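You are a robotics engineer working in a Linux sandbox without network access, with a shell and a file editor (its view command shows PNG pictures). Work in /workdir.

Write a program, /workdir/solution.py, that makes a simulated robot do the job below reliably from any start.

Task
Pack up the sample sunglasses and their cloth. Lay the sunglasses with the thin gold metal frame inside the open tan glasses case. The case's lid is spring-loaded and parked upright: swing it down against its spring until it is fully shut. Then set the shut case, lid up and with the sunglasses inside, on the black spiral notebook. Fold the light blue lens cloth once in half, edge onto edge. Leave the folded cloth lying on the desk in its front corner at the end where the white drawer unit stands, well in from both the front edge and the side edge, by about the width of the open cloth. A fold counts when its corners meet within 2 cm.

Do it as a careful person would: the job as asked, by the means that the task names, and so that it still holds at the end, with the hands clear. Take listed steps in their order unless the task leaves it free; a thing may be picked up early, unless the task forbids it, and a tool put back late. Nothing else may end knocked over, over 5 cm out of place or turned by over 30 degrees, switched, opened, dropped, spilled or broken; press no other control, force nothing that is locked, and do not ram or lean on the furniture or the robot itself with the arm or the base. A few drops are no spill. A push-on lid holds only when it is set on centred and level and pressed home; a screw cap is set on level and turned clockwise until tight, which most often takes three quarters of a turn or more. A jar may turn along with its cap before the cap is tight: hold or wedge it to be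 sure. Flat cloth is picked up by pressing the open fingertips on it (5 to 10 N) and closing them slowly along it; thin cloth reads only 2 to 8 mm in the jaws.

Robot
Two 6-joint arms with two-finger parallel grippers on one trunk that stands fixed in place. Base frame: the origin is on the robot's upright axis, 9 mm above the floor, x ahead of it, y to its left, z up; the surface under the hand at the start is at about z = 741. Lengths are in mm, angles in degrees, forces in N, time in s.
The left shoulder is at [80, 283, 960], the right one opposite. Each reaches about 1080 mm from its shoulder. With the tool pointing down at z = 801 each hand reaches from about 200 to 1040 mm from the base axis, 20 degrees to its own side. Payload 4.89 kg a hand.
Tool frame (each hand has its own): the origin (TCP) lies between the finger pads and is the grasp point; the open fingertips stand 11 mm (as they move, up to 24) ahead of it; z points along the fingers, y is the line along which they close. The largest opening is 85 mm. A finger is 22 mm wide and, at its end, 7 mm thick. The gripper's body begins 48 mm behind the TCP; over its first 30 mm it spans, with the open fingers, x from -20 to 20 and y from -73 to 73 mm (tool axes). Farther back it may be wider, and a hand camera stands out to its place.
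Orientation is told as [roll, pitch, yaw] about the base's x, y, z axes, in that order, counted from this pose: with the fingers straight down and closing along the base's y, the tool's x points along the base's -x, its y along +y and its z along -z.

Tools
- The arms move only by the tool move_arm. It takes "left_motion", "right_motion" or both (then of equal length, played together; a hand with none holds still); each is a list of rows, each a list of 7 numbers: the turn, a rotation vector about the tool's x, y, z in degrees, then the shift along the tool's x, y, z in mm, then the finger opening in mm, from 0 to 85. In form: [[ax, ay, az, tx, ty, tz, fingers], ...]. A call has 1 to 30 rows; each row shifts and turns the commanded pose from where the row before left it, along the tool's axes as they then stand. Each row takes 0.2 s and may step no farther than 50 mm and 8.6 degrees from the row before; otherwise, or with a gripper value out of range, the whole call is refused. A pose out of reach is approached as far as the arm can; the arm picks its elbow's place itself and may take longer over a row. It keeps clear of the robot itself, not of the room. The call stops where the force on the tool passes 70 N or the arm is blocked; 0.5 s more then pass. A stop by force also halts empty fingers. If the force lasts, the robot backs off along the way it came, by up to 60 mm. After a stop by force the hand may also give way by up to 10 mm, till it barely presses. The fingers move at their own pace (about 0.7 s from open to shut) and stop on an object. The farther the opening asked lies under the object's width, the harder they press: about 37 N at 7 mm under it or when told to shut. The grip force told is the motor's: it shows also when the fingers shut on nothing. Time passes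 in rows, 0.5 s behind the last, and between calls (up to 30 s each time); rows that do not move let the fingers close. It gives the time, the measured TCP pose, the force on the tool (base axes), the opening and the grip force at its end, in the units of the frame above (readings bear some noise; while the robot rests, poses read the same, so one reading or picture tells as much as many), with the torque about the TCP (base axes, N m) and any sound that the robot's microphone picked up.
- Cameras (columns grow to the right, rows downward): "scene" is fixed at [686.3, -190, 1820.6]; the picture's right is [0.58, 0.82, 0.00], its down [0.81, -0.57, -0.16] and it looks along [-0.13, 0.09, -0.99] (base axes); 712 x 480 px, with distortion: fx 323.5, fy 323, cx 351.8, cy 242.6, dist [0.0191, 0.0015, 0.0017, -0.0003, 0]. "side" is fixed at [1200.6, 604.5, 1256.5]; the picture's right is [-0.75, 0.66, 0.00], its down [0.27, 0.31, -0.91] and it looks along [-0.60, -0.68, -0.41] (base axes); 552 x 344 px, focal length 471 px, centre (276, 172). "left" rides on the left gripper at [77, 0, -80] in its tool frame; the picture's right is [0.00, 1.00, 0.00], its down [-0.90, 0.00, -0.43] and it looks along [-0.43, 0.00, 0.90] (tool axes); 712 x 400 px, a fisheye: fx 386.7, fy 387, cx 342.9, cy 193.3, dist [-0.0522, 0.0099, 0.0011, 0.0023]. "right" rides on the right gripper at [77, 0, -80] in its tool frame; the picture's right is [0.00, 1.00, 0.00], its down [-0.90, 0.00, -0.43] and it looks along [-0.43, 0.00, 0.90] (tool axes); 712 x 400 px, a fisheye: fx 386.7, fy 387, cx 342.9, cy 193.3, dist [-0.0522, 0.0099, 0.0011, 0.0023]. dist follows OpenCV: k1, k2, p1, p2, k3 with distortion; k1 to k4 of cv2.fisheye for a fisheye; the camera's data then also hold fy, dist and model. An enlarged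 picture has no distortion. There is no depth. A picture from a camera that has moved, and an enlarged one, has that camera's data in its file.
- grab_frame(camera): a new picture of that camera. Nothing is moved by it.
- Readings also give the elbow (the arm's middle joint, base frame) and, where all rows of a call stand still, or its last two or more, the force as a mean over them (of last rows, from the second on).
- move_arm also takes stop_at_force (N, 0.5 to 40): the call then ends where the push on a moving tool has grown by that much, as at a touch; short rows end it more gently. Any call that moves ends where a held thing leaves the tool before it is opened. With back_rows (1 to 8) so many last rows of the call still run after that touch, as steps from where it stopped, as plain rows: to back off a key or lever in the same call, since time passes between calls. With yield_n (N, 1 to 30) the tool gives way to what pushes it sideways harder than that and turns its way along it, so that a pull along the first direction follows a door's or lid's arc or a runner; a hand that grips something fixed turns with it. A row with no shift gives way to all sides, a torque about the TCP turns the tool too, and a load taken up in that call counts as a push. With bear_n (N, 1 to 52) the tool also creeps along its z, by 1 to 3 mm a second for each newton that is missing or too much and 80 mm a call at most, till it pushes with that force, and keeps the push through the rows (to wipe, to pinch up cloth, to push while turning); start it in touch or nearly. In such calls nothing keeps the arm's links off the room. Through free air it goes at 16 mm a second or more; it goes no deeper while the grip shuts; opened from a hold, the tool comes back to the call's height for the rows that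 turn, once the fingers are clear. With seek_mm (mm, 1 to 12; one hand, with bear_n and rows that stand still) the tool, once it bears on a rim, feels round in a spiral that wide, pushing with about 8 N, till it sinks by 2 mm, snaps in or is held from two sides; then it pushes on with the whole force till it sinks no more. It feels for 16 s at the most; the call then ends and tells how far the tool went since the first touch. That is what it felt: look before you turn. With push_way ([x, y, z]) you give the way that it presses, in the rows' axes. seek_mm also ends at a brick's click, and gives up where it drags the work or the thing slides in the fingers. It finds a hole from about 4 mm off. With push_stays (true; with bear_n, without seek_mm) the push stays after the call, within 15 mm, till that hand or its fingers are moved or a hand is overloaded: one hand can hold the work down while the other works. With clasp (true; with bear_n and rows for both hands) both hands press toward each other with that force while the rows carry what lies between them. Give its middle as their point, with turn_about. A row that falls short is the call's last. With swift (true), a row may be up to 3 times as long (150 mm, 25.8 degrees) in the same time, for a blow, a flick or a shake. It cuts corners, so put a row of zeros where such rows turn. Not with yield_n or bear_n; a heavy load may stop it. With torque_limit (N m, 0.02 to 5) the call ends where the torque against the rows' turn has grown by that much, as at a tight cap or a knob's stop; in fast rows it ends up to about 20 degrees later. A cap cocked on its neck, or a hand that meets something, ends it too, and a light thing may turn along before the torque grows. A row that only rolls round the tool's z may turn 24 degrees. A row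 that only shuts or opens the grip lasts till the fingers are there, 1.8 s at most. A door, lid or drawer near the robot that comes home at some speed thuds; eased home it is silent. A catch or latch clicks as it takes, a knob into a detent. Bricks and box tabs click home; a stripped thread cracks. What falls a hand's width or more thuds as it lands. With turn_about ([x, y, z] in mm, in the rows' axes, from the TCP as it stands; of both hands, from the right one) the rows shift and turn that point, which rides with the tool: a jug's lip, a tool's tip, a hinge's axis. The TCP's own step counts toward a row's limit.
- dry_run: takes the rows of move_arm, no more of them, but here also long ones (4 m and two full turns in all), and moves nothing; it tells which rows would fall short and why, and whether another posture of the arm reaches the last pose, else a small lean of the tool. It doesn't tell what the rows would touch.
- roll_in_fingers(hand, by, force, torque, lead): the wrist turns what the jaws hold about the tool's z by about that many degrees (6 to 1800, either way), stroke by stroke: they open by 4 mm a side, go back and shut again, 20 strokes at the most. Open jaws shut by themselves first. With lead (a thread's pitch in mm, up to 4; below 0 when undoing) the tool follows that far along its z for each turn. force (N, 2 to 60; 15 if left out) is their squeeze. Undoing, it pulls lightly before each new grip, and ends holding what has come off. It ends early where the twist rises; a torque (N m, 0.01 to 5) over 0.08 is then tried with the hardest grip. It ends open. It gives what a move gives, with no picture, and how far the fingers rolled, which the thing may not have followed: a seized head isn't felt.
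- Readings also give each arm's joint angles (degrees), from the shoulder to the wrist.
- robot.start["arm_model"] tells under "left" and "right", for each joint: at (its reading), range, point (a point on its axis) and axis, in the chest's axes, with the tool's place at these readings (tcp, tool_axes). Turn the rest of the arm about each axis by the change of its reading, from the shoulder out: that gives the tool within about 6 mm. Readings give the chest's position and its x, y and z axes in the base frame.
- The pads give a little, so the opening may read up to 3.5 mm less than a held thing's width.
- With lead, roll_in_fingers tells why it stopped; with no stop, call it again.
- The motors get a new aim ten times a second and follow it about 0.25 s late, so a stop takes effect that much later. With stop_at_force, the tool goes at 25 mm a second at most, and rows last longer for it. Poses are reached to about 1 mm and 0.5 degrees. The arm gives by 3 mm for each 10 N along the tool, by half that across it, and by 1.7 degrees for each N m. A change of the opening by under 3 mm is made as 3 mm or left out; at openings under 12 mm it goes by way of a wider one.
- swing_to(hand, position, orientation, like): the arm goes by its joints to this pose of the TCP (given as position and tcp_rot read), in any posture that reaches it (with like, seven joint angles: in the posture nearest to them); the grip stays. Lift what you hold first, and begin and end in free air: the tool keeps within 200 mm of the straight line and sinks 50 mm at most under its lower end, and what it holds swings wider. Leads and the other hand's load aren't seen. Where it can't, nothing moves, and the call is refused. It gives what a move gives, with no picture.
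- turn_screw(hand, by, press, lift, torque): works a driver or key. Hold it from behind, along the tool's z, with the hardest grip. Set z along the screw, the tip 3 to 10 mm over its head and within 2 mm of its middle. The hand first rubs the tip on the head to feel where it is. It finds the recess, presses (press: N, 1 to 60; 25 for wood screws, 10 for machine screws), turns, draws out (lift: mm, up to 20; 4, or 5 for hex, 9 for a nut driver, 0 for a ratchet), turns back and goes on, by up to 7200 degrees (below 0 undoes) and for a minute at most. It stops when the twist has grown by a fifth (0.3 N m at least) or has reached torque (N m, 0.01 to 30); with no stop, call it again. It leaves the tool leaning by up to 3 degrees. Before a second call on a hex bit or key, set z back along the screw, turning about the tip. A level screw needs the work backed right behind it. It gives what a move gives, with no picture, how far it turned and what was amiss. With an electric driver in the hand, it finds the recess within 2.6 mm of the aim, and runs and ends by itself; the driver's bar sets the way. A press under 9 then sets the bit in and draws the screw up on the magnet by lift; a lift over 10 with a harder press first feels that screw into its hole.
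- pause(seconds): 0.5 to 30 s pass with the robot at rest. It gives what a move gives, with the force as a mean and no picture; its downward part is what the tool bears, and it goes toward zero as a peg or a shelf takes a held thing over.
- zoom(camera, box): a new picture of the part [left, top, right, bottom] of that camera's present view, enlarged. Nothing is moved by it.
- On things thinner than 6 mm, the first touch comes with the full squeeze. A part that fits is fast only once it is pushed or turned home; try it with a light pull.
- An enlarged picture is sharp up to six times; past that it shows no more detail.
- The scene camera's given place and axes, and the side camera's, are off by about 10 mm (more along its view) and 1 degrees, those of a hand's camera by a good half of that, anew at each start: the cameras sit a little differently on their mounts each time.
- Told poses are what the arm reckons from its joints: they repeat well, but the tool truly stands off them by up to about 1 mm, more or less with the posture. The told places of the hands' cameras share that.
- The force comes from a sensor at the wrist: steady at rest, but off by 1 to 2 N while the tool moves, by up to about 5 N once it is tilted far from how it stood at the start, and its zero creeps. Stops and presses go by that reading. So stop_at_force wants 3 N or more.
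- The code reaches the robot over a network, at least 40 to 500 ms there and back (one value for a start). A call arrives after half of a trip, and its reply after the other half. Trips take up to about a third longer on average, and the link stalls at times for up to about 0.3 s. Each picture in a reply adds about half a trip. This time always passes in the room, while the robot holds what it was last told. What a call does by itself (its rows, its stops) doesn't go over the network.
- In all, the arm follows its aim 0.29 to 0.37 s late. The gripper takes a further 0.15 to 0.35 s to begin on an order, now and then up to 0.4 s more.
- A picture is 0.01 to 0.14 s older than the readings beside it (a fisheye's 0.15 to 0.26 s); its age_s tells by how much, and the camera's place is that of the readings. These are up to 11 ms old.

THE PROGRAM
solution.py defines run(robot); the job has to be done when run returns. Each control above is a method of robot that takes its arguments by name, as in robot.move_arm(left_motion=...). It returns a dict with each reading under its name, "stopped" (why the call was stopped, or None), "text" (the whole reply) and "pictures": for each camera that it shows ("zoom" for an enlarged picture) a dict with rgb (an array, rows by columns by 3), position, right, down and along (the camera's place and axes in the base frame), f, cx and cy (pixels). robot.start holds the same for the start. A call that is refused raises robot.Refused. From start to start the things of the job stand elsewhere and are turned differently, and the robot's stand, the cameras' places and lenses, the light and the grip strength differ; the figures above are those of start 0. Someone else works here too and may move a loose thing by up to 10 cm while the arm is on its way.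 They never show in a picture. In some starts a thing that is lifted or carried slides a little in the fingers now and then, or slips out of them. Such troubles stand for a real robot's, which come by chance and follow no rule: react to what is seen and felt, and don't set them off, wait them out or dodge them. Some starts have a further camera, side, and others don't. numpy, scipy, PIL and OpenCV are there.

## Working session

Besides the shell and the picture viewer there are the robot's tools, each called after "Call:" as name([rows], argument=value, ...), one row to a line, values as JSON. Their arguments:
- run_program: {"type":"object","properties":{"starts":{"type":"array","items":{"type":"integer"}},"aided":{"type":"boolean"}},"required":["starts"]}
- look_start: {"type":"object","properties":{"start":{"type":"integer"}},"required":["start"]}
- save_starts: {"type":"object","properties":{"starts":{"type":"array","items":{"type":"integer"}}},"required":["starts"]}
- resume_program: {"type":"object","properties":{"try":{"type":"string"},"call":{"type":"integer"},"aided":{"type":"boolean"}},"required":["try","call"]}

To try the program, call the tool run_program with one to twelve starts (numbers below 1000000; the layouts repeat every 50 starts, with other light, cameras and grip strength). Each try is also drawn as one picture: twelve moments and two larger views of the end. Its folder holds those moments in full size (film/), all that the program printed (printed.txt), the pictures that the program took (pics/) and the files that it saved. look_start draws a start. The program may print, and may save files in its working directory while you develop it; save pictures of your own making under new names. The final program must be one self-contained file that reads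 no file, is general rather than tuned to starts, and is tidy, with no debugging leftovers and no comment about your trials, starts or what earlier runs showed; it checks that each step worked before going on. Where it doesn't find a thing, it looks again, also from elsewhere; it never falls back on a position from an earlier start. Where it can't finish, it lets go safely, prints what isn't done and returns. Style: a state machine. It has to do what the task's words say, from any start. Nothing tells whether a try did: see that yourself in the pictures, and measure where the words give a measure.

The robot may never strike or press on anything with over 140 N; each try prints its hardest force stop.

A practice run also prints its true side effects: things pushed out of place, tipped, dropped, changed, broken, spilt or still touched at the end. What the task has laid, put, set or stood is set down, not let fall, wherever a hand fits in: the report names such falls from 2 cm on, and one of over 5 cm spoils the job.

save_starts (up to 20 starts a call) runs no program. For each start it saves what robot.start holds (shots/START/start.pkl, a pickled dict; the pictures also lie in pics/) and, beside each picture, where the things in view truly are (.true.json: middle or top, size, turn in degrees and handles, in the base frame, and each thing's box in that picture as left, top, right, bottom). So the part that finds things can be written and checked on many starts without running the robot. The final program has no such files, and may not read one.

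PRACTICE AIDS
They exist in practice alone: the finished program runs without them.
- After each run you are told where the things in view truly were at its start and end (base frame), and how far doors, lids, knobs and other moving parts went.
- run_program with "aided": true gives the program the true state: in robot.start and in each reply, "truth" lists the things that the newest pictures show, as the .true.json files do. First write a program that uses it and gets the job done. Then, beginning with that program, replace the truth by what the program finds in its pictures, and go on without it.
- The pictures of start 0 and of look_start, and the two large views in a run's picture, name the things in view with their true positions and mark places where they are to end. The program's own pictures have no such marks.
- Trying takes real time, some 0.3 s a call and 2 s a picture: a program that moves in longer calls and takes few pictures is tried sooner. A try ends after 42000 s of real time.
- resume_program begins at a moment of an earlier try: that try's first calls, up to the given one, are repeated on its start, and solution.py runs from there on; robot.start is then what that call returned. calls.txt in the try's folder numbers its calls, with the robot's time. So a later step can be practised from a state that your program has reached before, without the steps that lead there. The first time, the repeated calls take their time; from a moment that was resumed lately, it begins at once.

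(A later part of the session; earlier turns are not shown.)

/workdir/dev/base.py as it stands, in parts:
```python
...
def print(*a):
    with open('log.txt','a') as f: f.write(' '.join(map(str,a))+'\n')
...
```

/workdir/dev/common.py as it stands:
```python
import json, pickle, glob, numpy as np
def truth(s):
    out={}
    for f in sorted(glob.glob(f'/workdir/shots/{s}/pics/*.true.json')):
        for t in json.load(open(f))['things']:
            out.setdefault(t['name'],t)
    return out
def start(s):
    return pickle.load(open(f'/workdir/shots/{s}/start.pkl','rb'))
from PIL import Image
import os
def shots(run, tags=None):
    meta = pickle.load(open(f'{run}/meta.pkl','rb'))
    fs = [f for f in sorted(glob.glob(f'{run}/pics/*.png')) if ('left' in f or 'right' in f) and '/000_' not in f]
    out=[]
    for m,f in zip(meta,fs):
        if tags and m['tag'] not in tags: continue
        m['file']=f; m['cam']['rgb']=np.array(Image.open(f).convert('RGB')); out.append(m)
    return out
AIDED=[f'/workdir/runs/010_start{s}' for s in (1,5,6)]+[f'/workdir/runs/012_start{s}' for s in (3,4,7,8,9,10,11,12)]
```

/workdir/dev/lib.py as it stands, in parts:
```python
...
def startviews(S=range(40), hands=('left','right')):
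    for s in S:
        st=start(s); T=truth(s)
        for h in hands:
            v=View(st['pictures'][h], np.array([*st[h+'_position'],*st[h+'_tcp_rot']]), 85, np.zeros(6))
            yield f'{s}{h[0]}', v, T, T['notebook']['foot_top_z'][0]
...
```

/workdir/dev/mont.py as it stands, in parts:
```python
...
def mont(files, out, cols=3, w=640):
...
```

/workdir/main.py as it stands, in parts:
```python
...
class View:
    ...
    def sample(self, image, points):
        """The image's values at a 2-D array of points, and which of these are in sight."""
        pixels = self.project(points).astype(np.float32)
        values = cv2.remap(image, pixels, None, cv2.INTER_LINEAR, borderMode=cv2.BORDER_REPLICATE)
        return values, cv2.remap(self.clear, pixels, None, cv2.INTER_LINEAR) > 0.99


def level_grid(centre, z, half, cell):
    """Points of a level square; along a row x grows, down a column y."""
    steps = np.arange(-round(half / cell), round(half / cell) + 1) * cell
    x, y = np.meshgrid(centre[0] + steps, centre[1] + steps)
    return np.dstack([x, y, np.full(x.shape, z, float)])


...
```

```bash
cd /workdir && cat src/50_job.py src/60_cloth.py.txt
```

```text
GLASSES_WIDTH, CASE_WIDTH, CLOTH_WIDTH = (26, 44), (71, 82), (0.6, 10)
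LID_OPENING = 40
PINCH_OPENING, PINCH_DEPTH, FOLD_SPAN = 25, 18, 116
FINGERTIPS = np.array([0, 0, tip_ahead(PINCH_OPENING)])
CLOTH_INSET = 1.22 * CLOTH_SIZE
LOOKOUTS = {"left": [(410, 340), (410, 90), (410, 590), (620, 340), (620, 90), (620, 590)],
            "right": [(420, -190), (420, -400), (620, -190), (420, 20)]}


def apart(first, second):
    return np.linalg.norm(first[:2] - second[:2])


def unmoved(now, before, tolerance):
    return now is not None and apart(now.centre, before.centre) < tolerance and abs(wrap(now.yaw - before.yaw, 180)) < 12


def find_glasses(view, near, reach):
    """The sunglasses, also where they lie on something a little above the given level."""
    best = None
    for raised in (0, 10, 20):
        spot = find(view, GLASSES, near + UP * raised, reach)
        if spot and (best is None or spot.score > best.score + 0.08):
            best = spot
        if best and best.score > 0.8:
            break
    return best


def find_open_case(view, near, reach):
    return find(view, OPEN_CASE, near, reach)


class Job:
    """The state machine. Each state is a method that does or checks one step and returns the next state."""

    VISITS = 10

    def __init__(self, robot):
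        self.left, self.right = Hand(robot, "left"), Hand(robot, "right")
        self.desk = 750.0
        self.desk_felt = False
        self.surveys = {}
        self.glasses = self.case = self.lid = self.notebook = self.cloth = self.cloth_place = None
        self.hold = self.grasp = None
        self.to_do = ["lay the sunglasses in the case", "shut the lid", "set the case on the notebook",
                      "fold the cloth and leave it in the desk's corner"]
        self.done = 0

    def run(self):
        state, visits = self.survey, Counter()
        while state:
            visits[state] += 1
            if visits[state] > self.VISITS:
                raise Stuck(f"no progress at '{state.__name__}'")
            state = state()

    # Moving about and looking

    def on_desk(self, point):
        return np.array([point[0], point[1], self.desk])

    def scene(self):
        return Scene(self.case, self.lid, self.notebook)

    def travel(self, hand, goal, opening=85):
        """Goes to a pose by a way above everything on the desk."""
        start, end = (at_height(pose, max(pose[2], self.desk + 150)) for pose in (hand.pose, goal))
        risen = hand.is_at(start) or hand.move(start, step=25)
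        if not (risen and hand.move(end, goal, opening=opening, rest=1)):
            raise Stuck(f"the {hand.name} arm is blocked")
        if not hand.is_at(goal):
            hand.move(goal, rest=1)

    def view_of(self, hand, point, distance=300, yaw=0, slant=0):
        self.travel(hand, eye_pose(point, distance, yaw, slant))
        return hand.look()

    def park(self, hand):
        side = 1 if hand is self.left else -1
        self.travel(hand, np.array([480, 400 * side, self.desk + 300, 0, 0, 0]))

    def locate(self, hand, name, last, finder):
        """Looks for a thing where it last was, then all over the desk; gives it and a view from straight above."""
        places = [(self.on_desk(last.centre), 320)] if last else []
        for place, distance in places + [(self.on_desk(place), 440) for place in LOOKOUTS[hand.name]]:
            view = self.view_of(hand, place, distance)
            spot = finder(view, place, 0.7 * distance)
            if spot and (distance > 320 or apart(spot.centre, place) > 40):
                place = self.on_desk(spot.centre)
                view = self.view_of(hand, place, 320)
                spot = finder(view, place, 150)
            if spot:
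                return spot, view
        raise Stuck(f"the {name} is not to be seen")

    def note_desk_height(self, z):
        """Takes over a height felt by touch, and corrects the cameras by it."""
        self.desk, self.desk_felt = z, True
        for hand in (self.left, self.right):
            hand.mount = calibrate(self.surveys[hand], LOOKOUTS[hand.name][0], z, 0.01)[0]
        self.case, self.notebook, self.glasses = (spot._replace(centre=self.on_desk(spot.centre))
                                                  for spot in (self.case, self.notebook, self.glasses))

    # States: getting to know the desk

    def survey(self):
        """Finds how the hand cameras sit, how high the desk is, and roughly where the things are."""
        heights = []
        for hand in (self.right, self.left):
            middle = self.on_desk(LOOKOUTS[hand.name][0])
            views = self.surveys.setdefault(hand, [])
            aim = middle + [60 + 10 * len(views), 0, 0]
            views += [self.view_of(hand, aim, 340, 70, 27), self.view_of(hand, aim, 320, -70, 17),
                      self.view_of(hand, middle, 520)]
            mount, height, agreeing = calibrate(views, middle, self.desk, 12)
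            if agreeing < 50:
                return self.survey
            hand.mount = mount
            heights.append(height)
            if hand is self.right:
                self.park(hand)
        self.desk = float(np.mean(heights))
        overview = self.left.look()
        self.glasses, self.case, self.notebook = (find(overview, shape, self.on_desk(middle), 450)
                                                  for shape in (GLASSES, OPEN_CASE, NOTEBOOK))
        self.notebook = self.notebook or self.locate(self.left, NOTEBOOK.name, None, self.find_notebook)[0]
        return self.check_open_case

    # States: the sunglasses

    def check_open_case(self):
        """Looks into the case: are the sunglasses lying wholly inside?"""
        self.case, view = self.locate(self.left, OPEN_CASE.name, self.case, find_open_case)
        self.lid, proof = lid_angle(view, lining_tone(view), self.case)
        if proof < 0.3:
            self.case = None
            return self.check_open_case
        glasses = find(view, GLASSES._replace(enough=0.3), self.case.centre + UP * CASE_FLOOR, 25)
        if glasses and (np.abs(local_to(self.case, placed(GLASSES_BODY, glasses))[:, :2]) < (83, 39)).all():
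            self.done = 1
            return self.shut_lid
        self.done = 0
        return self.take_glasses

    def carrying_way(self, start, laying, grasp):
        load = into_tool(grasp, placed(GLASSES_BODY, self.glasses))
        ways = carrying_ways(start, backed(laying, 36), load, self.scene())
        return next((way for way in ways if self.left.reaches(*way)), None)

    def choose_hold(self):
        for hold in glasses_holds(self.glasses, self.scene()):
            grasp = glasses_grasp(self.glasses, hold)
            laying = laying_pose(grasp, self.glasses, hold, self.case)
            if (self.left.reaches(*approach(backed(grasp, -8), 125)) and self.left.reaches(*approach(laying, 125))
                    and self.carrying_way(shifted(grasp, UP * 36), laying, grasp)):
                return hold
        raise Stuck("the sunglasses are out of reach")

    def take_glasses(self):
        hand = self.left
        self.glasses, _ = self.locate(hand, GLASSES.name, self.glasses, find_glasses)
        self.hold = self.choose_hold()
        for stage in (0, 1):
            above = approach(glasses_grasp(self.glasses, self.hold), 125)[stage]
            if stage == 0:
                self.travel(hand, above, GLASSES_OPENING)
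            elif hand.feel(at_height(above, hand.pose[2]), above, above, force=6, step=10):
                return self.check_open_case
            seen = find_glasses(hand.look(), self.on_desk(self.glasses.centre), 40)
            if not unmoved(seen, self.glasses, 15):
                return self.check_open_case
            self.glasses = seen
        grasp = glasses_grasp(self.glasses, self.hold)
        hand.move(backed(grasp, 40), step=10)
        touched = hand.feel(backed(grasp, -12))
        tip = lowest_tip(hand.pose, GLASSES_OPENING)
        if tip > self.glasses.centre[2] + 14:
            hand.move(backed(grasp, 40), step=10)
            return self.check_open_case
        if touched and not self.desk_felt and abs(tip - self.desk) < 6:
            self.note_desk_height(tip)
            grasp = glasses_grasp(self.glasses, self.hold)
        hand.move(backed(grasp, max(0, tip - self.glasses.centre[2] - 1)), step=5)
        hand.grip(42, 42, 32)
        self.grasp = hand.pose
        self.gripped_view = hand.look()
        if hand.holds(GLASSES_WIDTH):
            hand.move(shifted(self.grasp, UP * 36), step=8, rest=1)
        return self.lay_glasses if hand.holds(GLASSES_WIDTH) else self.free_left_hand

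    def free_left_hand(self):
        """Opens the fingers a little and draws them back from the sunglasses."""
        hand = self.left
        self.glasses = self.glasses._replace(centre=from_tool(hand.pose, into_tool(self.grasp, self.glasses.centre)))
        hand.grip(max(GLASSES_RELEASE, min(hand.opening + 9, 85)))
        hand.move(backed(hand.pose, 35), step=6)
        hand.move(backed(hand.pose, 50), step=20)
        return self.check_open_case

    def lay_glasses(self):
        """Carries the sunglasses over the case, checks both there, and lowers them to its floor."""
        hand = self.left
        way = self.carrying_way(hand.pose, laying_pose(self.grasp, self.glasses, self.hold, self.case), self.grasp)
        if way is None:
            hand.feel(at_height(hand.pose, self.desk))
            return self.free_left_hand
        hand.move(*way, rest=1)
        if not hand.holds(GLASSES_WIDTH):
            return self.free_left_hand
        view = hand.look()
        view.hide(from_tool(hand.pose, into_tool(self.grasp, placed(GLASSES_BODY, self.glasses))))
        case = self.track_case(view)
        if case is None:
            return self.find_case_again
        self.case = case
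        laying = laying_pose(self.grasp, self.glasses, self.hold, self.case)
        hand.move(backed(laying, 32), step=10)
        hand.feel(backed(laying, -8))
        return self.free_left_hand

    def track_case(self, view):
        return track(view, *map(np.vstack, zip(edges_of(OPEN_CASE), lid_edges(self.lid))), self.case)

    def find_case_again(self):
        """Looks for the case with the sunglasses in the hand."""
        hand = self.left
        load = into_tool(self.grasp, placed(GLASSES_BODY, self.glasses))
        for aside in (170, -170):
            place = self.case.centre + heading(hand.pose[5] + 90) * aside
            self.travel(hand, eye_pose(place, 290, hand.pose[5]), opening=None)
            view = hand.look()
            view.hide(from_tool(hand.pose, load))
            case = find(view, OPEN_CASE, self.case.centre, 160)
            if case and case.score > 0.62:
                self.case = case
                return self.lay_glasses
        raise Stuck("the open case is not to be seen")

    # States: the case

    def shut_lid(self):
        """Bears lightly on the lid's top edge, so that the case stays put, and draws it over until it falls shut."""
        hand = self.left
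        yaw = wrap(self.case.yaw + 90)
        angles, tip = (0, 0, yaw if abs(yaw) < 130 else wrap(yaw, 180)), (0, 0, tip_ahead(LID_OPENING))

        def on_lid(angle):
            return pose_with(lid_contact(self.case, angle), angles, tip)

        self.travel(hand, shifted(on_lid(self.lid), UP * 30), LID_OPENING)
        case = self.track_case(hand.look())
        if case is None:
            return self.check_open_case
        self.case = case
        hand.move(shifted(on_lid(self.lid), UP * 14), step=10)
        if not hand.feel(shifted(on_lid(self.lid), -UP * 8)):
            return self.check_open_case
        offset = UP * (hand.pose - on_lid(self.lid))[2]
        hand.move(*[shifted(on_lid(angle), offset) for angle in [self.lid] * 2 + list(np.linspace(self.lid, 40, 26))],
                  bear_n=5)
        rest_of_way = [at_height(pose, min(pose[2], hand.pose[2])) for pose in map(on_lid, (32, 24, 16))]
        for force in (8, 22):
            if not hand.feel(*rest_of_way, at_height(on_lid(16), on_lid(0)[2] - 6 - force / 3), force=force, step=3):
                return self.check_open_case
            rest_of_way = []
            hand.move(shifted(hand.pose, UP * (5 + force / 3)), step=4)
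            hand.feel(shifted(hand.pose, -UP * 20))
            if lowest_tip(hand.pose, LID_OPENING) < self.desk + CASE_TOP + (2.5 if self.desk_felt else 5):
                self.done = 2
                return self.check_shut_case
        raise Stuck("the lid does not go home")

    def find_shut_case(self, view, near, reach):
        """The shut case, on the desk or on the notebook."""
        spots = [find(view, SHUT_CASE, near + UP * raised, reach) for raised in (0, NOTEBOOK_TOP)]
        fitting = [spot for spot, raised in zip(spots, (False, True))
                   if spot and (np.abs(local_to(self.notebook, spot.centre)[:2]) < (105, 78)).all() == raised]
        return max(fitting, key=lambda spot: spot.score, default=None)

    def find_notebook(self, view, near, reach):
        """The notebook, also with the shut case on it."""
        case = find(view, SHUT_CASE, near + UP * NOTEBOOK_TOP, reach)
        if case:
            view.hide(placed(CASE_BODY, case))
        return find(view, NOTEBOOK, near, reach)

    def check_shut_case(self):
        """Looks at the notebook and the shut case: does the one stand wholly on the other?"""
        self.notebook, _ = self.locate(self.left, NOTEBOOK.name, self.notebook, self.find_notebook)
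        self.case, _ = self.locate(self.left, SHUT_CASE.name, self.case, self.find_shut_case)
        foot = local_to(self.notebook, placed(SHUT_CASE.outlines[0], self.case))
        if (np.abs(foot[:, :2]) < (110, 82)).all():
            self.done = 3
            self.park(self.left)
            return self.find_corner
        self.done = 2
        return self.take_case

    def take_case(self):
        hand = self.left
        yaw = wrap(self.case.yaw, 180)
        leans = [(roll, pitch, yaw) for roll in (0, 6, -6) for pitch in (0, 12, 24, -12)]
        angles = next((lean for lean in leans if hand.reaches(*approach(case_grasp(self.case, lean), 130))), None)
        if angles is None:
            raise Stuck("the case is out of reach")
        self.travel(self.right, eye_pose(self.notebook.centre, 500, 90, 42))
        self.travel(hand, backed(case_grasp(self.case, angles), 140))
        for height in (55, 40):
            seen = find(hand.look(), SHUT_CASE, self.case.centre, 30)
            if not unmoved(seen, self.case, 15):
                return self.check_shut_case
            self.case = seen
            hand.move(backed(case_grasp(self.case, angles), height), step=20, rest=1)
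        self.grasp = case_grasp(self.case, angles)
        if hand.feel(self.grasp, force=5, step=3) and not hand.is_at(self.grasp):
            return self.check_shut_case
        hand.grip(81, 68)
        if hand.holds(CASE_WIDTH):
            hand.move(at_height(hand.pose, self.desk + CASE_GRIPPED_AT + NOTEBOOK_TOP + 17), step=8, rest=1)
        return self.set_case if hand.holds(CASE_WIDTH) else self.release_case

    def set_case(self):
        """Carries the case over the notebook, has the other hand's camera confirm that, and lowers it."""
        hand = self.left
        for _ in range(3):
            over = self.notebook.centre + UP * (CASE_GRIPPED_AT + NOTEBOOK_TOP + 17)
            yaws = sorted((wrap(self.notebook.yaw), wrap(self.notebook.yaw + 180)), key=lambda yaw: abs(yaw - 15))
            goals = [pose_with(over, (0, self.grasp[4], yaw)) for yaw in yaws]
            hand.move(next((goal for goal in goals if hand.reaches(goal)), goals[0]), step=20, rest=1)
            if not hand.holds(CASE_WIDTH):
                return self.release_case
            view = self.right.look()
            view.hide(from_tool(hand.pose, into_tool(self.grasp, placed(CASE_BODY, self.case))))
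            view.hide(from_tool(hand.pose, hand_body(hand.opening)))
            notebook = find(view, NOTEBOOK._replace(enough=0.35), self.notebook.centre, 130)
            if notebook is None or unmoved(notebook, self.notebook, 20):
                break
            self.notebook = notebook
        hand.feel(shifted(hand.pose, -UP * 36), force=6)
        return self.release_case

    def release_case(self):
        hand = self.left
        self.case = self.case._replace(centre=hand.pose[:3])
        hand.grip(85)
        hand.move(backed(hand.pose, 45), step=8)
        return self.check_shut_case

    # States: the cloth

    def find_corner(self):
        """Finds the desk's corner, and from it the place for the folded cloth."""
        for place in LOOKOUTS["right"]:
            corner = find_desk_corner(self.view_of(self.right, self.on_desk(place) - [30, 60, 0], 500), self.desk)
            if corner:
                self.cloth_place = placed(np.array([CLOTH_INSET, CLOTH_INSET, 0]), corner)
                return self.check_cloth
        raise Stuck("the desk's corner is not to be seen")

    def check_cloth(self):
        self.cloth, _ = self.locate(self.right, "lens cloth", self.cloth, find_cloth)
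        if self.cloth.size.min() > 125:
            return self.fold_cloth
        return None

    def fold_cloth(self):
        """Pinches the middle of the near edge, draws the cloth into place, and lays that edge on the far one."""
        hand = self.right

        def pinching(cloth, height):
            point = placed(np.array([PINCH_DEPTH - (CLOTH_SIZE + PINCH_OPENING) / 2, 0, height]), cloth)
            return pose_with(point, (0, 0, cloth.yaw + 90), FINGERTIPS)

        self.travel(hand, pinching(self.cloth, 45), PINCH_OPENING)
        cloth = track(hand.look(), CLOTH_OUTLINE, outward(CLOTH_OUTLINE), Spot(*self.cloth[:2], 1))
        if cloth is None:
            return self.check_cloth
        hand.move(pinching(cloth, 12), step=12)
        hand.feel(pinching(cloth, -10))
        hand.grip(PINCH_OPENING, PINCH_OPENING, 21, 17, 13, 0, 0, bear_n=7)
        lifted = pinching(cloth, 6)
        hand.move(lifted, step=6)
        if not hand.holds(CLOTH_WIDTH):
            hand.grip(PINCH_OPENING)
            return self.check_cloth
        ahead = heading(cloth.yaw)
        drag = np.clip((cloth.centre - self.cloth_place) @ ahead + CLOTH_SIZE / 4, 15, 150)
        start = from_tool(pinching(cloth, 1), FINGERTIPS) - ahead * drag
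        hand.move(shifted(lifted, -ahead * drag), step=6)
        arc = [pose_with(start + ahead * FOLD_SPAN * (1 - np.cos(angle)) / 2 + UP * (55 * np.sin(angle) + 3.8 * angle),
                         (min(45, 17.2 * angle), 0, cloth.yaw + 90), FINGERTIPS) for angle in np.linspace(0.2, np.pi, 22)]
        hand.move(*arc)
        hand.grip(14)
        hand.move(backed(hand.pose, 40), step=8)
        return self.check_cloth

    def let_go(self):
        """Sets down whatever a hand still holds and takes both hands clear."""
        for hand in (self.left, self.right):
            if hand.squeeze > 5:
                hand.feel(at_height(hand.pose, self.desk), force=4, step=4)
                hand.grip(min(85, hand.opening + 12))
            hand.move(at_height(hand.pose, max(hand.pose[2], self.desk + 200)), step=15)


def run(robot):
    job = Job(robot)
    try:
        job.run()
    except (Stuck, robot.Refused) as reason:
        print(f"Stopped because {reason}. Not done: {'; '.join(job.to_do[job.done:])}.")
        job.let_go()
```

```bash
cd /workdir && cat dev/build.sh dev/hooks.py dev/lib.py dev/t7.py; ls dev runs | head -100
```

```text
cd /workdir
python3 - <<'PY'
import glob
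fs=sorted(glob.glob('src/*'))
s=''
for f in fs:
    t=open(f).read()
    s+= t if (not s or f.endswith('.txt')) else ('\n' if s.rstrip().endswith('"""') and len(s)<3000 else '\n\n')+t
open('main.py','w').write(s)
PY
cat main.py "$@" > solution.py; python3 -m py_compile solution.py


# ---- dev hooks ----
import pickle, json, functools, time, builtins
np.set_printoptions(precision=1, suppress=True, linewidth=250)
_T = {}; _meta = []; _prev = {}; _state = ['start']; _clock=[0]
def _log(*a):
    with open('log.txt', 'a') as f: f.write(' '.join(map(str, a)) + '\n')
class _Spy:
    def __init__(s, r): s.r = r; s.start = r.start; s.Refused = r.Refused; s.note(r.start)
    def note(s, rep):
        _clock[0] = rep.get('clock', _clock[0])
        for t in rep.get('truth') or []: _T[t['name']] = t
        snd = [v for k, v in rep.items() if 'sound' in k or 'hear' in k]
        if snd: _log('      SOUND', snd)
        for n, t in _T.items():
            if n in ('gold sunglasses', 'tan glasses case', 'notebook', 'lens cloth', 'eraser', 'caliper', 'tan case lid'):
                c = np.array(t['centre'])
                if n in _prev and np.abs(c - _prev[n]).max() > 2: _log('      MOVED', n, _prev[n], c, t.get('yaw'), t.get('tilt'), t.get('now', ''))
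                if n not in _prev or np.abs(c - _prev[n]).max() > 2: _prev[n] = c
        return rep
    def __getattr__(s, k):
        def call(**kw):
            rep = getattr(s.r, k)(**kw)
            if k == 'move_arm':
                h = 'left' if 'left_motion' in kw else 'right'
                _log(f"  {rep['clock']:.1f}", h[0], rep[h+'_position'], rep[h+'_tcp_rot'], 'F', rep[h+'_contact_force'], 'open', rep[h+'_opening'], rep[h+'_finger_force'], {a: b for a, b in kw.items() if 'motion' not in a} or '', (rep['stopped'] or '')[:70])
            if k == 'dry_run' and 'short' in rep['text']: _log('   dry', rep['text'][:150])
            return s.note(rep)
        return call
_look = Hand.look
def _look2(s):
    v = _look(s)
    _meta.append(dict(tag=_state[0], hand=s.name, pos=s.pose[:3], rot=s.pose[3:], opening=s.opening, mount=s.mount, desk=_job[0].desk, truth=json.loads(json.dumps(_T, default=lambda a: a.tolist())), cam={k: x for k, x in v.picture.items() if k != 'rgb'}))
    pickle.dump(_meta, open('meta.pkl', 'wb')); _log('   pic', len(_meta)-1)
    return v
Hand.look = _look2
_N = {'gold sunglasses': ('gold sunglasses', 0), 'open case': ('tan glasses case', 0), 'shut case': ('tan glasses case', 0), 'notebook': ('notebook', 90)}
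def _err(name, s):
    if s is None: return 'None'
    t = _T.get(_N.get(name, [0])[0]); e = ''
    if t:
        tr = Spot(np.array(t['centre']), t['yaw'] + _N[name][1], 0); e = 'err %s' % np.append(local_to(tr, s.centre)[:2], wrap(s.yaw - tr.yaw, 180))
    return '%s %.1f score %.2f %s' % (s.centre, s.yaw, s.score, e)
_find = find; _depth = [0]
def find(view, shape, near, reach):
    _depth[0] += 1; s = _find(view, shape, near, reach); _depth[0] -= 1; _log('   find', shape.name, _err(shape.name, s)); return s
_fit = fit_outline
def fit_outline(view, p, n, spot, c):
    s = _fit(view, p, n, spot, c)
    if not _depth[0]: _log('   fit', len(p), 'moved', local_to(spot, s.centre)[:2], '%.1f' % wrap(s.yaw - spot.yaw), 'score %.2f' % s.score)
    return s
_cal = calibrate
def calibrate(*a):
    r = _cal(*a); _log('   cal', r, 'true z', _T.get('notebook', {}).get('foot_top_z')); return r
_fc = find_cloth
def _cloth_truth():
    t = _T.get('lens cloth')
    if not t: return ''
    c = np.array(t['own_corners']); return 'TRUE gaps %s %s top %.0f' % (c[0]-c[3], c[1]-c[2], t['top_z']-c[:,2].min())
def find_cloth(*a):
    c = _fc(*a); _log('   cloth', c and (c.centre, round(c.yaw,1), c.size, round(len(c.points)/c.size.prod(),2)), _cloth_truth()); return c
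_fd = find_desk_corner
def find_desk_corner(*a):
    c = _fd(*a); t = _T.get('desk right corner'); _log('   corner', c, t and c and (local_to(c, np.array(t.get('centre', t.get('top')))), t['yaw']+90)); return c
_job = [None]
def _run(self):
    _job[0] = self
    state, visits = self.survey, Counter()
    while state:
        visits[state] += 1; _state[0] = state.__name__; _log('STATE', state.__name__, 'desk %.1f' % self.desk, self.lid, self.hold if state.__name__ == 'lay_glasses' else '')
        if visits[state] > self.VISITS: raise Stuck(f"no progress at '{state.__name__}'")
        try: state = state()
        except Stuck as e: _log('STUCK', e); raise
        state = _redirect(self, state)
    _log('END', _clock[0], dict(Counter({k.__name__: v for k, v in visits.items()})))
def _redirect(job, state): return state
Job.run = _run
_main = run
def run(robot): _main(_Spy(robot))
import sys, glob, time
sys.path.insert(0,'/workdir/dev')
from common import *
from mont import mont
exec(compile(open('/workdir/main.py').read(), '/workdir/main.py', 'exec'))
np.set_printoptions(precision=2, suppress=True, linewidth=200)
def mkview(m, mount=np.zeros(6)):
    return View(m['cam'], np.array([*m['pos'],*m['rot']]), m['opening'], mount)
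def startviews(S=range(40), hands=('left','right')):
    for s in S:
        st=start(s); T=truth(s)
        for h in hands:
            v=View(st['pictures'][h], np.array([*st[h+'_position'],*st[h+'_tcp_rot']]), 85, np.zeros(6))
            yield f'{s}{h[0]}', v, T, T['notebook']['foot_top_z'][0]
def runviews(tags=None, runs=AIDED, hands=('left','right')):
    cal=pickle.load(open('/workdir/dev/cal.pkl','rb'))
    for run in runs:
        for m in shots(run,tags):
            if m['hand'] not in hands: continue
            mount,z=cal[run,m['hand']]
            yield run.split('start')[-1]+m['hand'][0]+'_'+m['tag'], mkview(m,mount), m['truth'], z
def metaviews(runs, tags=None, hands=('left','right')):
    for run in runs:
        for i,m in enumerate(shots(run)):
            if m['hand'] in hands and (not tags or m['tag'] in tags):
                yield run.split('/')[-1].replace('_start','s')+'#%d'%i+m['hand'][0]+'_'+m['tag'], mkview(m,m['mount']), m['truth'], m['desk']
from lib import *
def test(views, shape, name, dyaw=0, dz=0, reach=350, tol=6, verbose=False):
    print('==',name); E=[]; t0=time.time(); cnt=0
    for n,v,T,z in views:
        t=T[name]; c=np.array([*t['centre'][:2],z+dz]); tr=Spot(c,t.get('yaw',0)+dyaw,0); cnt+=1
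        vis=v.sample(v.rgb,placed(np.vstack(shape.outlines),tr)[None])[1].mean()
        s=find(v,shape._replace(enough=0.05),np.array([*v.onto(v.centre,z)[:2],z+dz]),reach)
        if s is None:
            if vis>.7: print(n,'NONE vis %.2f'%vis)
            continue
        e=np.append(local_to(tr,s.centre)[:2],wrap(s.yaw-tr.yaw,shape.period))
        ok=np.abs(e[:2]).max()<tol and abs(e[2])<8
        if ok and vis>.9: E.append([*e,s.score])
        if verbose or (not ok and (vis>.7 or s.score>shape.enough-.12)) or (ok and vis>.9 and s.score<shape.enough+.1): print(n,'ok ' if ok else 'BAD',e,'score %.2f vis %.2f'%(s.score,vis))
    E=np.array(E); print(len(E),'of',cnt,'mean',E.mean(0),'sd',E.std(0),'min',E.min(0),'max',E.max(0),'%.2fs'%((time.time()-t0)/cnt))
if __name__=='__main__':
    test(runviews(('cal1','cal2','survey','case','ghover','glow')),GLASSES,'gold sunglasses')
    test(runviews(('cal1','cal2','survey','case','filled','chigh'),hands=['left']),OPEN_CASE,'tan glasses case')
    test(runviews(('cal1','cal2','survey')),NOTEBOOK,'notebook',90)
    R=[AIDED[i] for i in (0,1,2,6,8)]
    test(runviews(('shut','shover','slow'),R),SHUT_CASE,'tan glasses case',verbose=True)
    test(runviews(('set',),R),SHUT_CASE,'tan glasses case',dz=13)
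dev:
base.py
build.sh
cal.pkl
common.py
e1.py
e2.py
e3.py
e4.py
e5.py
e6.py
e7.py
hooks.py
lib.py
m.png
m2.png
m_scene.png
mont.py
t1.py
t10.py
t2.py
t3.py
t4.py
t5.py
t6.py
t7.py
t8.py
t9.py

runs:
003_start2
004_start2
005_start2
006_start2
007_start2
008_start2
009_start2
010_start1
010_start3
010_start4
010_start5
010_start6
010_start7
011_start3
011_start7
012_start10
012_start11
012_start12
012_start3
012_start4
012_start7
012_start8
012_start9
013_start9
014_start0
014_start12
014_start9
015_start13
015_start14
015_start20
015_start25
015_start26
015_start34
015_start36
015_start8
```

```bash
cd /workdir && cat dev/common.py dev/mont.py; cat runs/015_start34/log.txt | head -80; ls runs/015_start34 runs/015_start34/pics runs/015_start34/film
```

```text
import json, pickle, glob, numpy as np
def truth(s):
    out={}
    for f in sorted(glob.glob(f'/workdir/shots/{s}/pics/*.true.json')):
        for t in json.load(open(f))['things']:
            out.setdefault(t['name'],t)
    return out
def start(s):
    return pickle.load(open(f'/workdir/shots/{s}/start.pkl','rb'))
from PIL import Image
import os
def shots(run, tags=None):
    meta = pickle.load(open(f'{run}/meta.pkl','rb'))
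    fs = [f for f in sorted(glob.glob(f'{run}/pics/*.png')) if ('left' in f or 'right' in f) and '/000_' not in f]
    out=[]
    for m,f in zip(meta,fs):
        if tags and m['tag'] not in tags: continue
        m['file']=f; m['cam']['rgb']=np.array(Image.open(f).convert('RGB')); out.append(m)
    return out
AIDED=[f'/workdir/runs/010_start{s}' for s in (1,5,6)]+[f'/workdir/runs/012_start{s}' for s in (3,4,7,8,9,10,11,12)]
import sys
from PIL import Image, ImageDraw
def mont(files, out, cols=3, w=640):
    ims=[Image.open(f).convert('RGB') if isinstance(f,str) else Image.fromarray(f) for f in files]
    ims=[m.resize((w,int(m.height*w/m.width)),Image.LANCZOS) for m in ims]
    h=max(m.height for m in ims); rows=(len(ims)+cols-1)//cols
    W=Image.new('RGB',(w*cols,h*rows))
    for i,m in enumerate(ims):
        if isinstance(files[i],str): ImageDraw.Draw(m).text((3,3),'/'.join(files[i].split('/')[-3:]),fill=(255,255,0))
        W.paste(m,(w*(i%cols),h*(i//cols)))
    W.save(out)
if __name__=='__main__':
    mont(sys.argv[3:], '/workdir/dev/m.png', int(sys.argv[1]), int(sys.argv[2]))
STATE survey desk 750.0 None 
  3.6 r [458.0, -251.3, 987.3] [0.1, -10.1, 69.8] F [-0.4, 0.0, -0.1] open 85.1 0.1  
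   pic 0
  10.1 r [473.8, -174.0, 976.0] [0.1, -0.2, -69.6] F [-0.1, -0.5, -0.1] open 85.1 0.1  
   pic 1
  14.8 r [470.9, -189.8, 1170.4] [0.0, 17.0, -0.2] F [0.3, 0.1, 0.0] open 85.1 0.0  
   pic 2
   cal (array([  6. ,  -2.6, -12.2,  -0.4,  -0.2,  -0.1]), np.float64(749.479597216014), 271) true z [751.0, 764.0]
  19.2 r [480.1, -399.7, 1050.4] [-0.1, 0.2, 0.0] F [0.0, -0.1, -0.2] open 85.1 0.1  
  22.9 l [448.2, 279.8, 987.4] [-0.2, -10.1, 69.8] F [-0.4, 0.5, 0.7] open 85.1 0.0  
   pic 3
  29.4 l [464.2, 355.2, 976.5] [-0.1, 0.0, -69.7] F [0.4, -0.7, -0.4] open 85.1 0.1  
   pic 4
  33.9 l [460.4, 339.9, 1170.5] [-0.1, 17.2, -0.4] F [-0.6, 1.3, 0.1] open 85.1 0.0  
   pic 5
   cal (array([-11.3,  -1.1,   2.9,  -0.1,  -0.8,  -0.6]), np.float64(752.0237933152125), 233) true z [751.0, 764.0]
   pic 6
   find gold sunglasses [347.  375.4 750.8] -120.6 score 1.00 err [ 1.  -0.6  0.4]
   find open case [528.1 497.7 750.8] -137.0 score 0.41 err [0.1 0.2 0. ]
   find notebook [478.2 106.  750.8] 9.7 score 0.77 err [ 2.  -1.4  0.7]
STATE check_open_case desk 750.8 None 
  39.8 l [577.9, 499.1, 971.9] [0.0, 16.9, 0.2] F [-0.1, 1.0, 0.2] open 85.1 0.1  
   pic 7
   find open case [528.3 497.3 750.8] -136.8 score 1.00 err [0.3 0.7 0.2]
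   find gold sunglasses None
STATE take_glasses desk 750.8 100 
  43.6 l [397.3, 374.6, 971.6] [0.0, 16.9, 0.2] F [0.0, 1.1, 0.3] open 85.1 0.0  
   pic 8
   find gold sunglasses [347.6 376.1 750.8] -120.3 score 0.97 err [ 0.1 -0.4  0.7]
  49.8 l [332.7, 352.3, 903.2] [0.0, 0.0, 59.4] F [0.1, 0.1, 0.0] open 54.5 0.1  
   pic 9
   find gold sunglasses [346.9 375.2 750.8] -120.0 score 0.91 err [ 1.3 -0.5  1. ]
  55.7 l [332.3, 349.4, 817.4] [0.0, 0.0, 59.9] F [-0.5, -0.2, 0.5] open 54.5 0.1 {'stop_at_force': 6} 
   pic 10
   find gold sunglasses [347.3 374.9 750.8] -120.7 score 0.86 err [ 1.3 -0.   0.3]
  57.9 l [332.5, 350.2, 817.5] [0.0, 0.0, 59.4] F [-0.5, 0.1, 0.2] open 54.5 0.1  
  64.1 l [332.7, 350.2, 771.6] [0.0, 0.0, 59.4] F [-0.1, -0.3, 0.7] open 54.5 0.0 {'stop_at_force': 3} stopped in row 26 (left hand): the force on the tool changed by as muc
   cal (array([-11.6,  -1.1,   2.7,  -0.1,  -0.7,  -0.6]), np.float64(752.4255612173806), 244) true z [751.0, 764.0]
   cal (array([  3.8,  -2.4, -14.1,  -0.4,   0. ,   0.1]), np.float64(752.423990534804), 252) true z [751.0, 764.0]
  67.2 l [332.8, 350.2, 779.1] [0.0, 0.0, 58.9] F [-0.1, 0.2, 0.0] open 54.5 0.1  
  70.5 l [332.8, 350.2, 779.3] [0.0, 0.0, 58.9] F [-0.1, 0.1, -0.2] open 34.5 19.5  
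   pic 11
  73.7 l [332.0, 349.9, 815.4] [0.0, 0.0, 58.9] F [0.2, 0.1, -0.2] open 34.5 20.0  
      MOVED gold sunglasses [348. 376. 768.] [348. 376. 804.] -121.0 2 
STATE lay_glasses desk 752.4 100 Hold(yaw=np.float64(59.679832161197965), roll=0, pitch=0, lens=-1, away=-1)
  78.7 l [502.3, 484.6, 817.4] [-9.9, 0.1, 43.0] F [0.6, -0.2, -0.4] open 22.8 0.1  stopped in row 18 (left hand): the held thing left the tool; the comma
      MOVED gold sunglasses [348. 376. 804.] [521. 484. 772.] -140.0 54 
STATE free_left_hand desk 752.4 100 
  81.1 l [502.2, 484.5, 817.3] [-9.9, 0.0, 43.0] F [0.6, -0.4, 0.0] open 44.4 0.0  
  83.4 l [497.5, 488.5, 851.3] [-9.9, 0.0, 43.0] F [0.5, -0.6, -0.1] open 44.4 0.0  
  85.2 l [492.4, 495.1, 901.4] [-10.0, 0.0, 43.0] F [0.7, -0.4, 0.3] open 44.4 0.1  
STATE check_open_case desk 752.4 100 
  88.2 l [578.5, 497.1, 972.9] [0.0, 17.0, 0.0] F [-0.5, 1.6, 0.4] open 85.1 0.1  
   pic 12
   find open case [528.7 497.1 752.4] -136.7 score 0.97 err [0.1 1.2 0.3]
   find gold sunglasses [521.4 471.2 755.4] 28.8 score 0.40 err [  7.9  10.1 -11.2]
STATE take_glasses desk 752.4 100 
  90.9 l [576.4, 501.1, 973.0] [0.0, 17.0, 0.1] F [-0.1, 0.9, 0.4] open 85.1 0.1  
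   pic 13
   find gold sunglasses None
   find gold sunglasses None
   find gold sunglasses None
  94.9 l [460.4, 340.6, 1093.8] [0.0, 17.0, 0.1] F [0.1, 1.3, -0.6] open 85.1 0.0  
   pic 14
   find gold sunglasses None
   find gold sunglasses None
   find gold sunglasses None
  99.2 l [459.5, 89.5, 1092.8] [0.0, 17.1, -0.1] F [-0.1, 1.6, -0.1] open 85.1 0.0  
   pic 15
   find gold sunglasses None
   find gold sunglasses None
   find gold sunglasses None
  104.5 l [460.3, 590.9, 1092.7] [-0.1, 17.1, -0.1] F [-0.1, 1.5, -0.4] open 85.1 0.0  
   pic 16
   find gold sunglasses None
   find gold sunglasses None
   find gold sunglasses None
  109.2 l [670.5, 339.0, 1093.0] [0.1, 16.8, 0.0] F [-0.5, 1.6, -0.1] open 85.1 0.0  
   pic 17
   find gold sunglasses None
runs/015_start34:
calls.txt
film
film.png
log.txt
meta.pkl
pics
printed.txt
solution.py

runs/015_start34/film:
00_0s.png
01_15s.png
02_23s.png
03_35s.png
04_45s.png
05_56s.png
06_64s.png
07_79s.png
08_91s.png
09_104s.png
10_113s.png
11_123s.png

runs/015_start34/pics:
000_left.json
000_left.png
000_right.json
000_right.png
000_scene.json
000_scene.png
000_side.json
000_side.png
002_right.json
002_right.png
005_right.json
005_right.png
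007_right.json
007_right.png
012_left.json
012_left.png
015_left.json
015_left.png
017_left.json
017_left.png
019_left.json
019_left.png
022_left.json
022_left.png
024_left.json
024_left.png
030_left.json
030_left.png
034_left.json
034_left.png
041_left.json
041_left.png
051_left.json
051_left.png
054_left.json
054_left.png
056_left.json
056_left.png
059_left.json
059_left.png
062_left.json
062_left.png
064_left.json
064_left.png
067_left.json
067_left.png
069_left.json
069_left.png
```

View /workdir/start0/pics/000_scene.png

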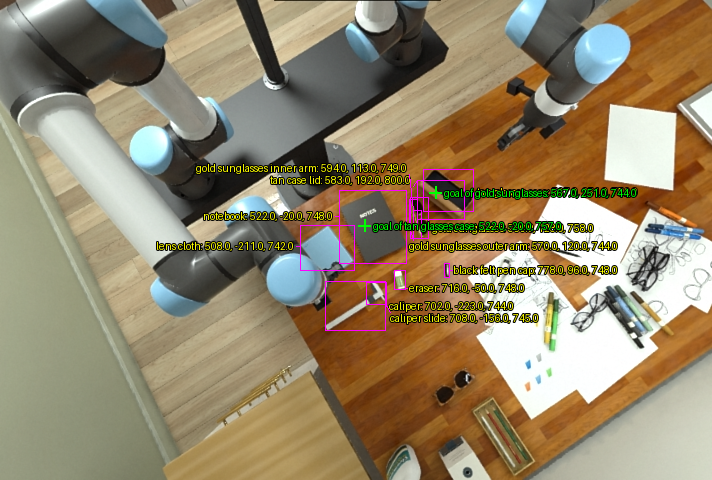

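```bash
cd /workdir/dev && python3 - <<'E'
from lib import *
from PIL import Image
a=Image.open('/workdir/runs/015_start34/pics/051_left.png').crop((220,40,480,240)).resize((1040,800),Image.LANCZOS)
b=Image.open('/workdir/runs/015_start34/pics/041_left.png').crop((150,100,540,400)).resize((1040,800),Image.LANCZOS)
mont([np.array(a),np.array(b)],'m.png',2,900)
rows=[]
for n,v,T,z in startviews(hands=('right',)):
    t=T['lens cloth']; c=np.array(t['centre'])
    g=level_grid(c,c[2],45,3); p,seen=v.sample(v.soft,g)
    if seen.sum()<50: continue
    cl=np.median(p[seen],0)
    r,gn,b=cv2.split(v.soft); wood=(r>1.15*gn)&(r>1.6*b)&(r>70); w=np.median(v.soft[wood],0)
    lo=np.percentile(np.log(p[seen][:,2]/p[seen][:,0]),[2,98])
    print(n,cl,w,'logB/R %.2f wood %.2f diff %.2f'%(np.log(cl[2]/cl[0]),np.log(w[2]/w[0]),np.log(cl[2]/cl[0])-np.log(w[2]/w[0])),lo)
E
```

```text
0r [150.54 177.68 193.31] [166.75  96.81  46.91] logB/R 0.25 wood -1.27 diff 1.52 [0.24 0.25]
1r [173.65 217.64 252.54] [190.5  116.15  73.  ] logB/R 0.37 wood -0.96 diff 1.33 [0.33 0.38]
2r [103.21 138.48 139.01] [135.75  86.1   31.  ] logB/R 0.30 wood -1.48 diff 1.77 [0.28 0.31]
4r [142.1  185.52 178.42] [177.6  101.77  38.88] logB/R 0.23 wood -1.52 diff 1.75 [0.21 0.24]
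5r [141.88 176.79 197.1 ] [162.2  104.35  44.13] logB/R 0.33 wood -1.30 diff 1.63 [0.32 0.33]
6r [138.38 172.31 213.3 ] [174.18 105.05  64.31] logB/R 0.43 wood -1.00 diff 1.43 [0.42 0.45]
7r [151.42 178.98 195.09] [190.93 114.99  55.51] logB/R 0.25 wood -1.24 diff 1.49 [0.25 0.27]
8r [138.29 184.24 196.31] [181.17 111.81  49.55] logB/R 0.35 wood -1.30 diff 1.65 [0.35 0.36]
9r [117.04 144.51 168.38] [157.91  87.32  36.67] logB/R 0.36 wood -1.46 diff 1.82 [0.36 0.37]
10r [195.4  247.6  254.36] [198.35 134.73  72.01] logB/R 0.26 wood -1.01 diff 1.28 [0.2  0.29]
11r [125.34 163.57 177.07] [135.7   84.25  32.05] logB/R 0.35 wood -1.44 diff 1.79 [0.34 0.36]
12r [142.59 174.53 200.17] [201.58 108.72  48.12] logB/R 0.34 wood -1.43 diff 1.77 [0.34 0.35]
13r [111.94 145.35 159.13] [149.39  88.53  40.4 ] logB/R 0.35 wood -1.31 diff 1.66 [0.35 0.36]
14r [107.51 155.13 178.78] [134.75  89.28  32.64] logB/R 0.51 wood -1.42 diff 1.93 [0.5  0.52]
15r [117.96 162.44 191.55] [149.91  86.36  49.34] logB/R 0.48 wood -1.11 diff 1.60 [0.48 0.5 ]
16r [111.26 140.09 153.34] [156.19  89.87  50.19] logB/R 0.32 wood -1.14 diff 1.46 [0.32 0.33]
17r [124.46 143.64 161.54] [166.29  85.96  43.79] logB/R 0.26 wood -1.33 diff 1.60 [0.25 0.27]
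18r [123.06 150.93 172.91] [167.08 101.66  35.73] logB/R 0.34 wood -1.54 diff 1.88 [0.33 0.35]
19r [131.99 154.81 166.57] [174.6  105.02  49.85] logB/R 0.23 wood -1.25 diff 1.49 [0.23 0.24]
20r [123.14 155.32 183.72] [161.44  92.05  51.87] logB/R 0.40 wood -1.14 diff 1.54 [0.39 0.41]
21r [122.22 157.12 177.46] [151.8   90.43  44.99] logB/R 0.37 wood -1.22 diff 1.59 [0.37 0.38]
22r [126.12 157.98 190.73] [149.32  90.76  41.98] logB/R 0.41 wood -1.27 diff 1.68 [0.41 0.42]
23r [101.38 130.92 151.07] [133.    79.12  42.51] logB/R 0.40 wood -1.14 diff 1.54 [0.39 0.42]
24r [136.37 175.54 175.18] [143.88  96.01  34.21] logB/R 0.25 wood -1.44 diff 1.69 [0.23 0.26]
25r [144.03 157.82 163.79] [169.37  92.75  42.57] logB/R 0.13 wood -1.38 diff 1.51 [0.13 0.14]
26r [123.15 164.13 203.29] [155.88  98.97  38.34] logB/R 0.50 wood -1.40 diff 1.90 [0.49 0.52]
29r [126.17 174.81 202.47] [169.07 100.46  41.98] logB/R 0.47 wood -1.39 diff 1.87 [0.46 0.48]
30r [127.08 157.55 174.74] [149.76  99.07  54.69] logB/R 0.32 wood -1.01 diff 1.33 [0.31 0.33]
32r [127.17 181.54 223.7 ] [134.88  93.67  51.75] logB/R 0.56 wood -0.96 diff 1.52 [0.56 0.57]
33r [120.58 175.2  200.14] [139.07  89.35  53.52] logB/R 0.51 wood -0.95 diff 1.46 [0.49 0.52]
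34r [122.27 147.55 162.36] [179.92 103.81  44.67] logB/R 0.28 wood -1.39 diff 1.68 [0.27 0.3 ]
35r [108.49 128.76 159.07] [154.71  88.55  49.33] logB/R 0.38 wood -1.14 diff 1.53 [0.37 0.39]
36r [116.43 160.61 165.34] [131.11  86.7   33.62] logB/R 0.35 wood -1.36 diff 1.71 [0.34 0.36]
37r [119.2  160.2  187.58] [173.54  93.92  53.07] logB/R 0.45 wood -1.18 diff 1.64 [0.44 0.47]
38r [145.14 167.45 182.35] [158.82  85.9   47.22] logB/R 0.23 wood -1.21 diff 1.44 [0.22 0.24]
39r [149.31 181.22 203.05] [184.71  99.94  56.91] logB/R 0.31 wood -1.18 diff 1.48 [0.3  0.32]
```

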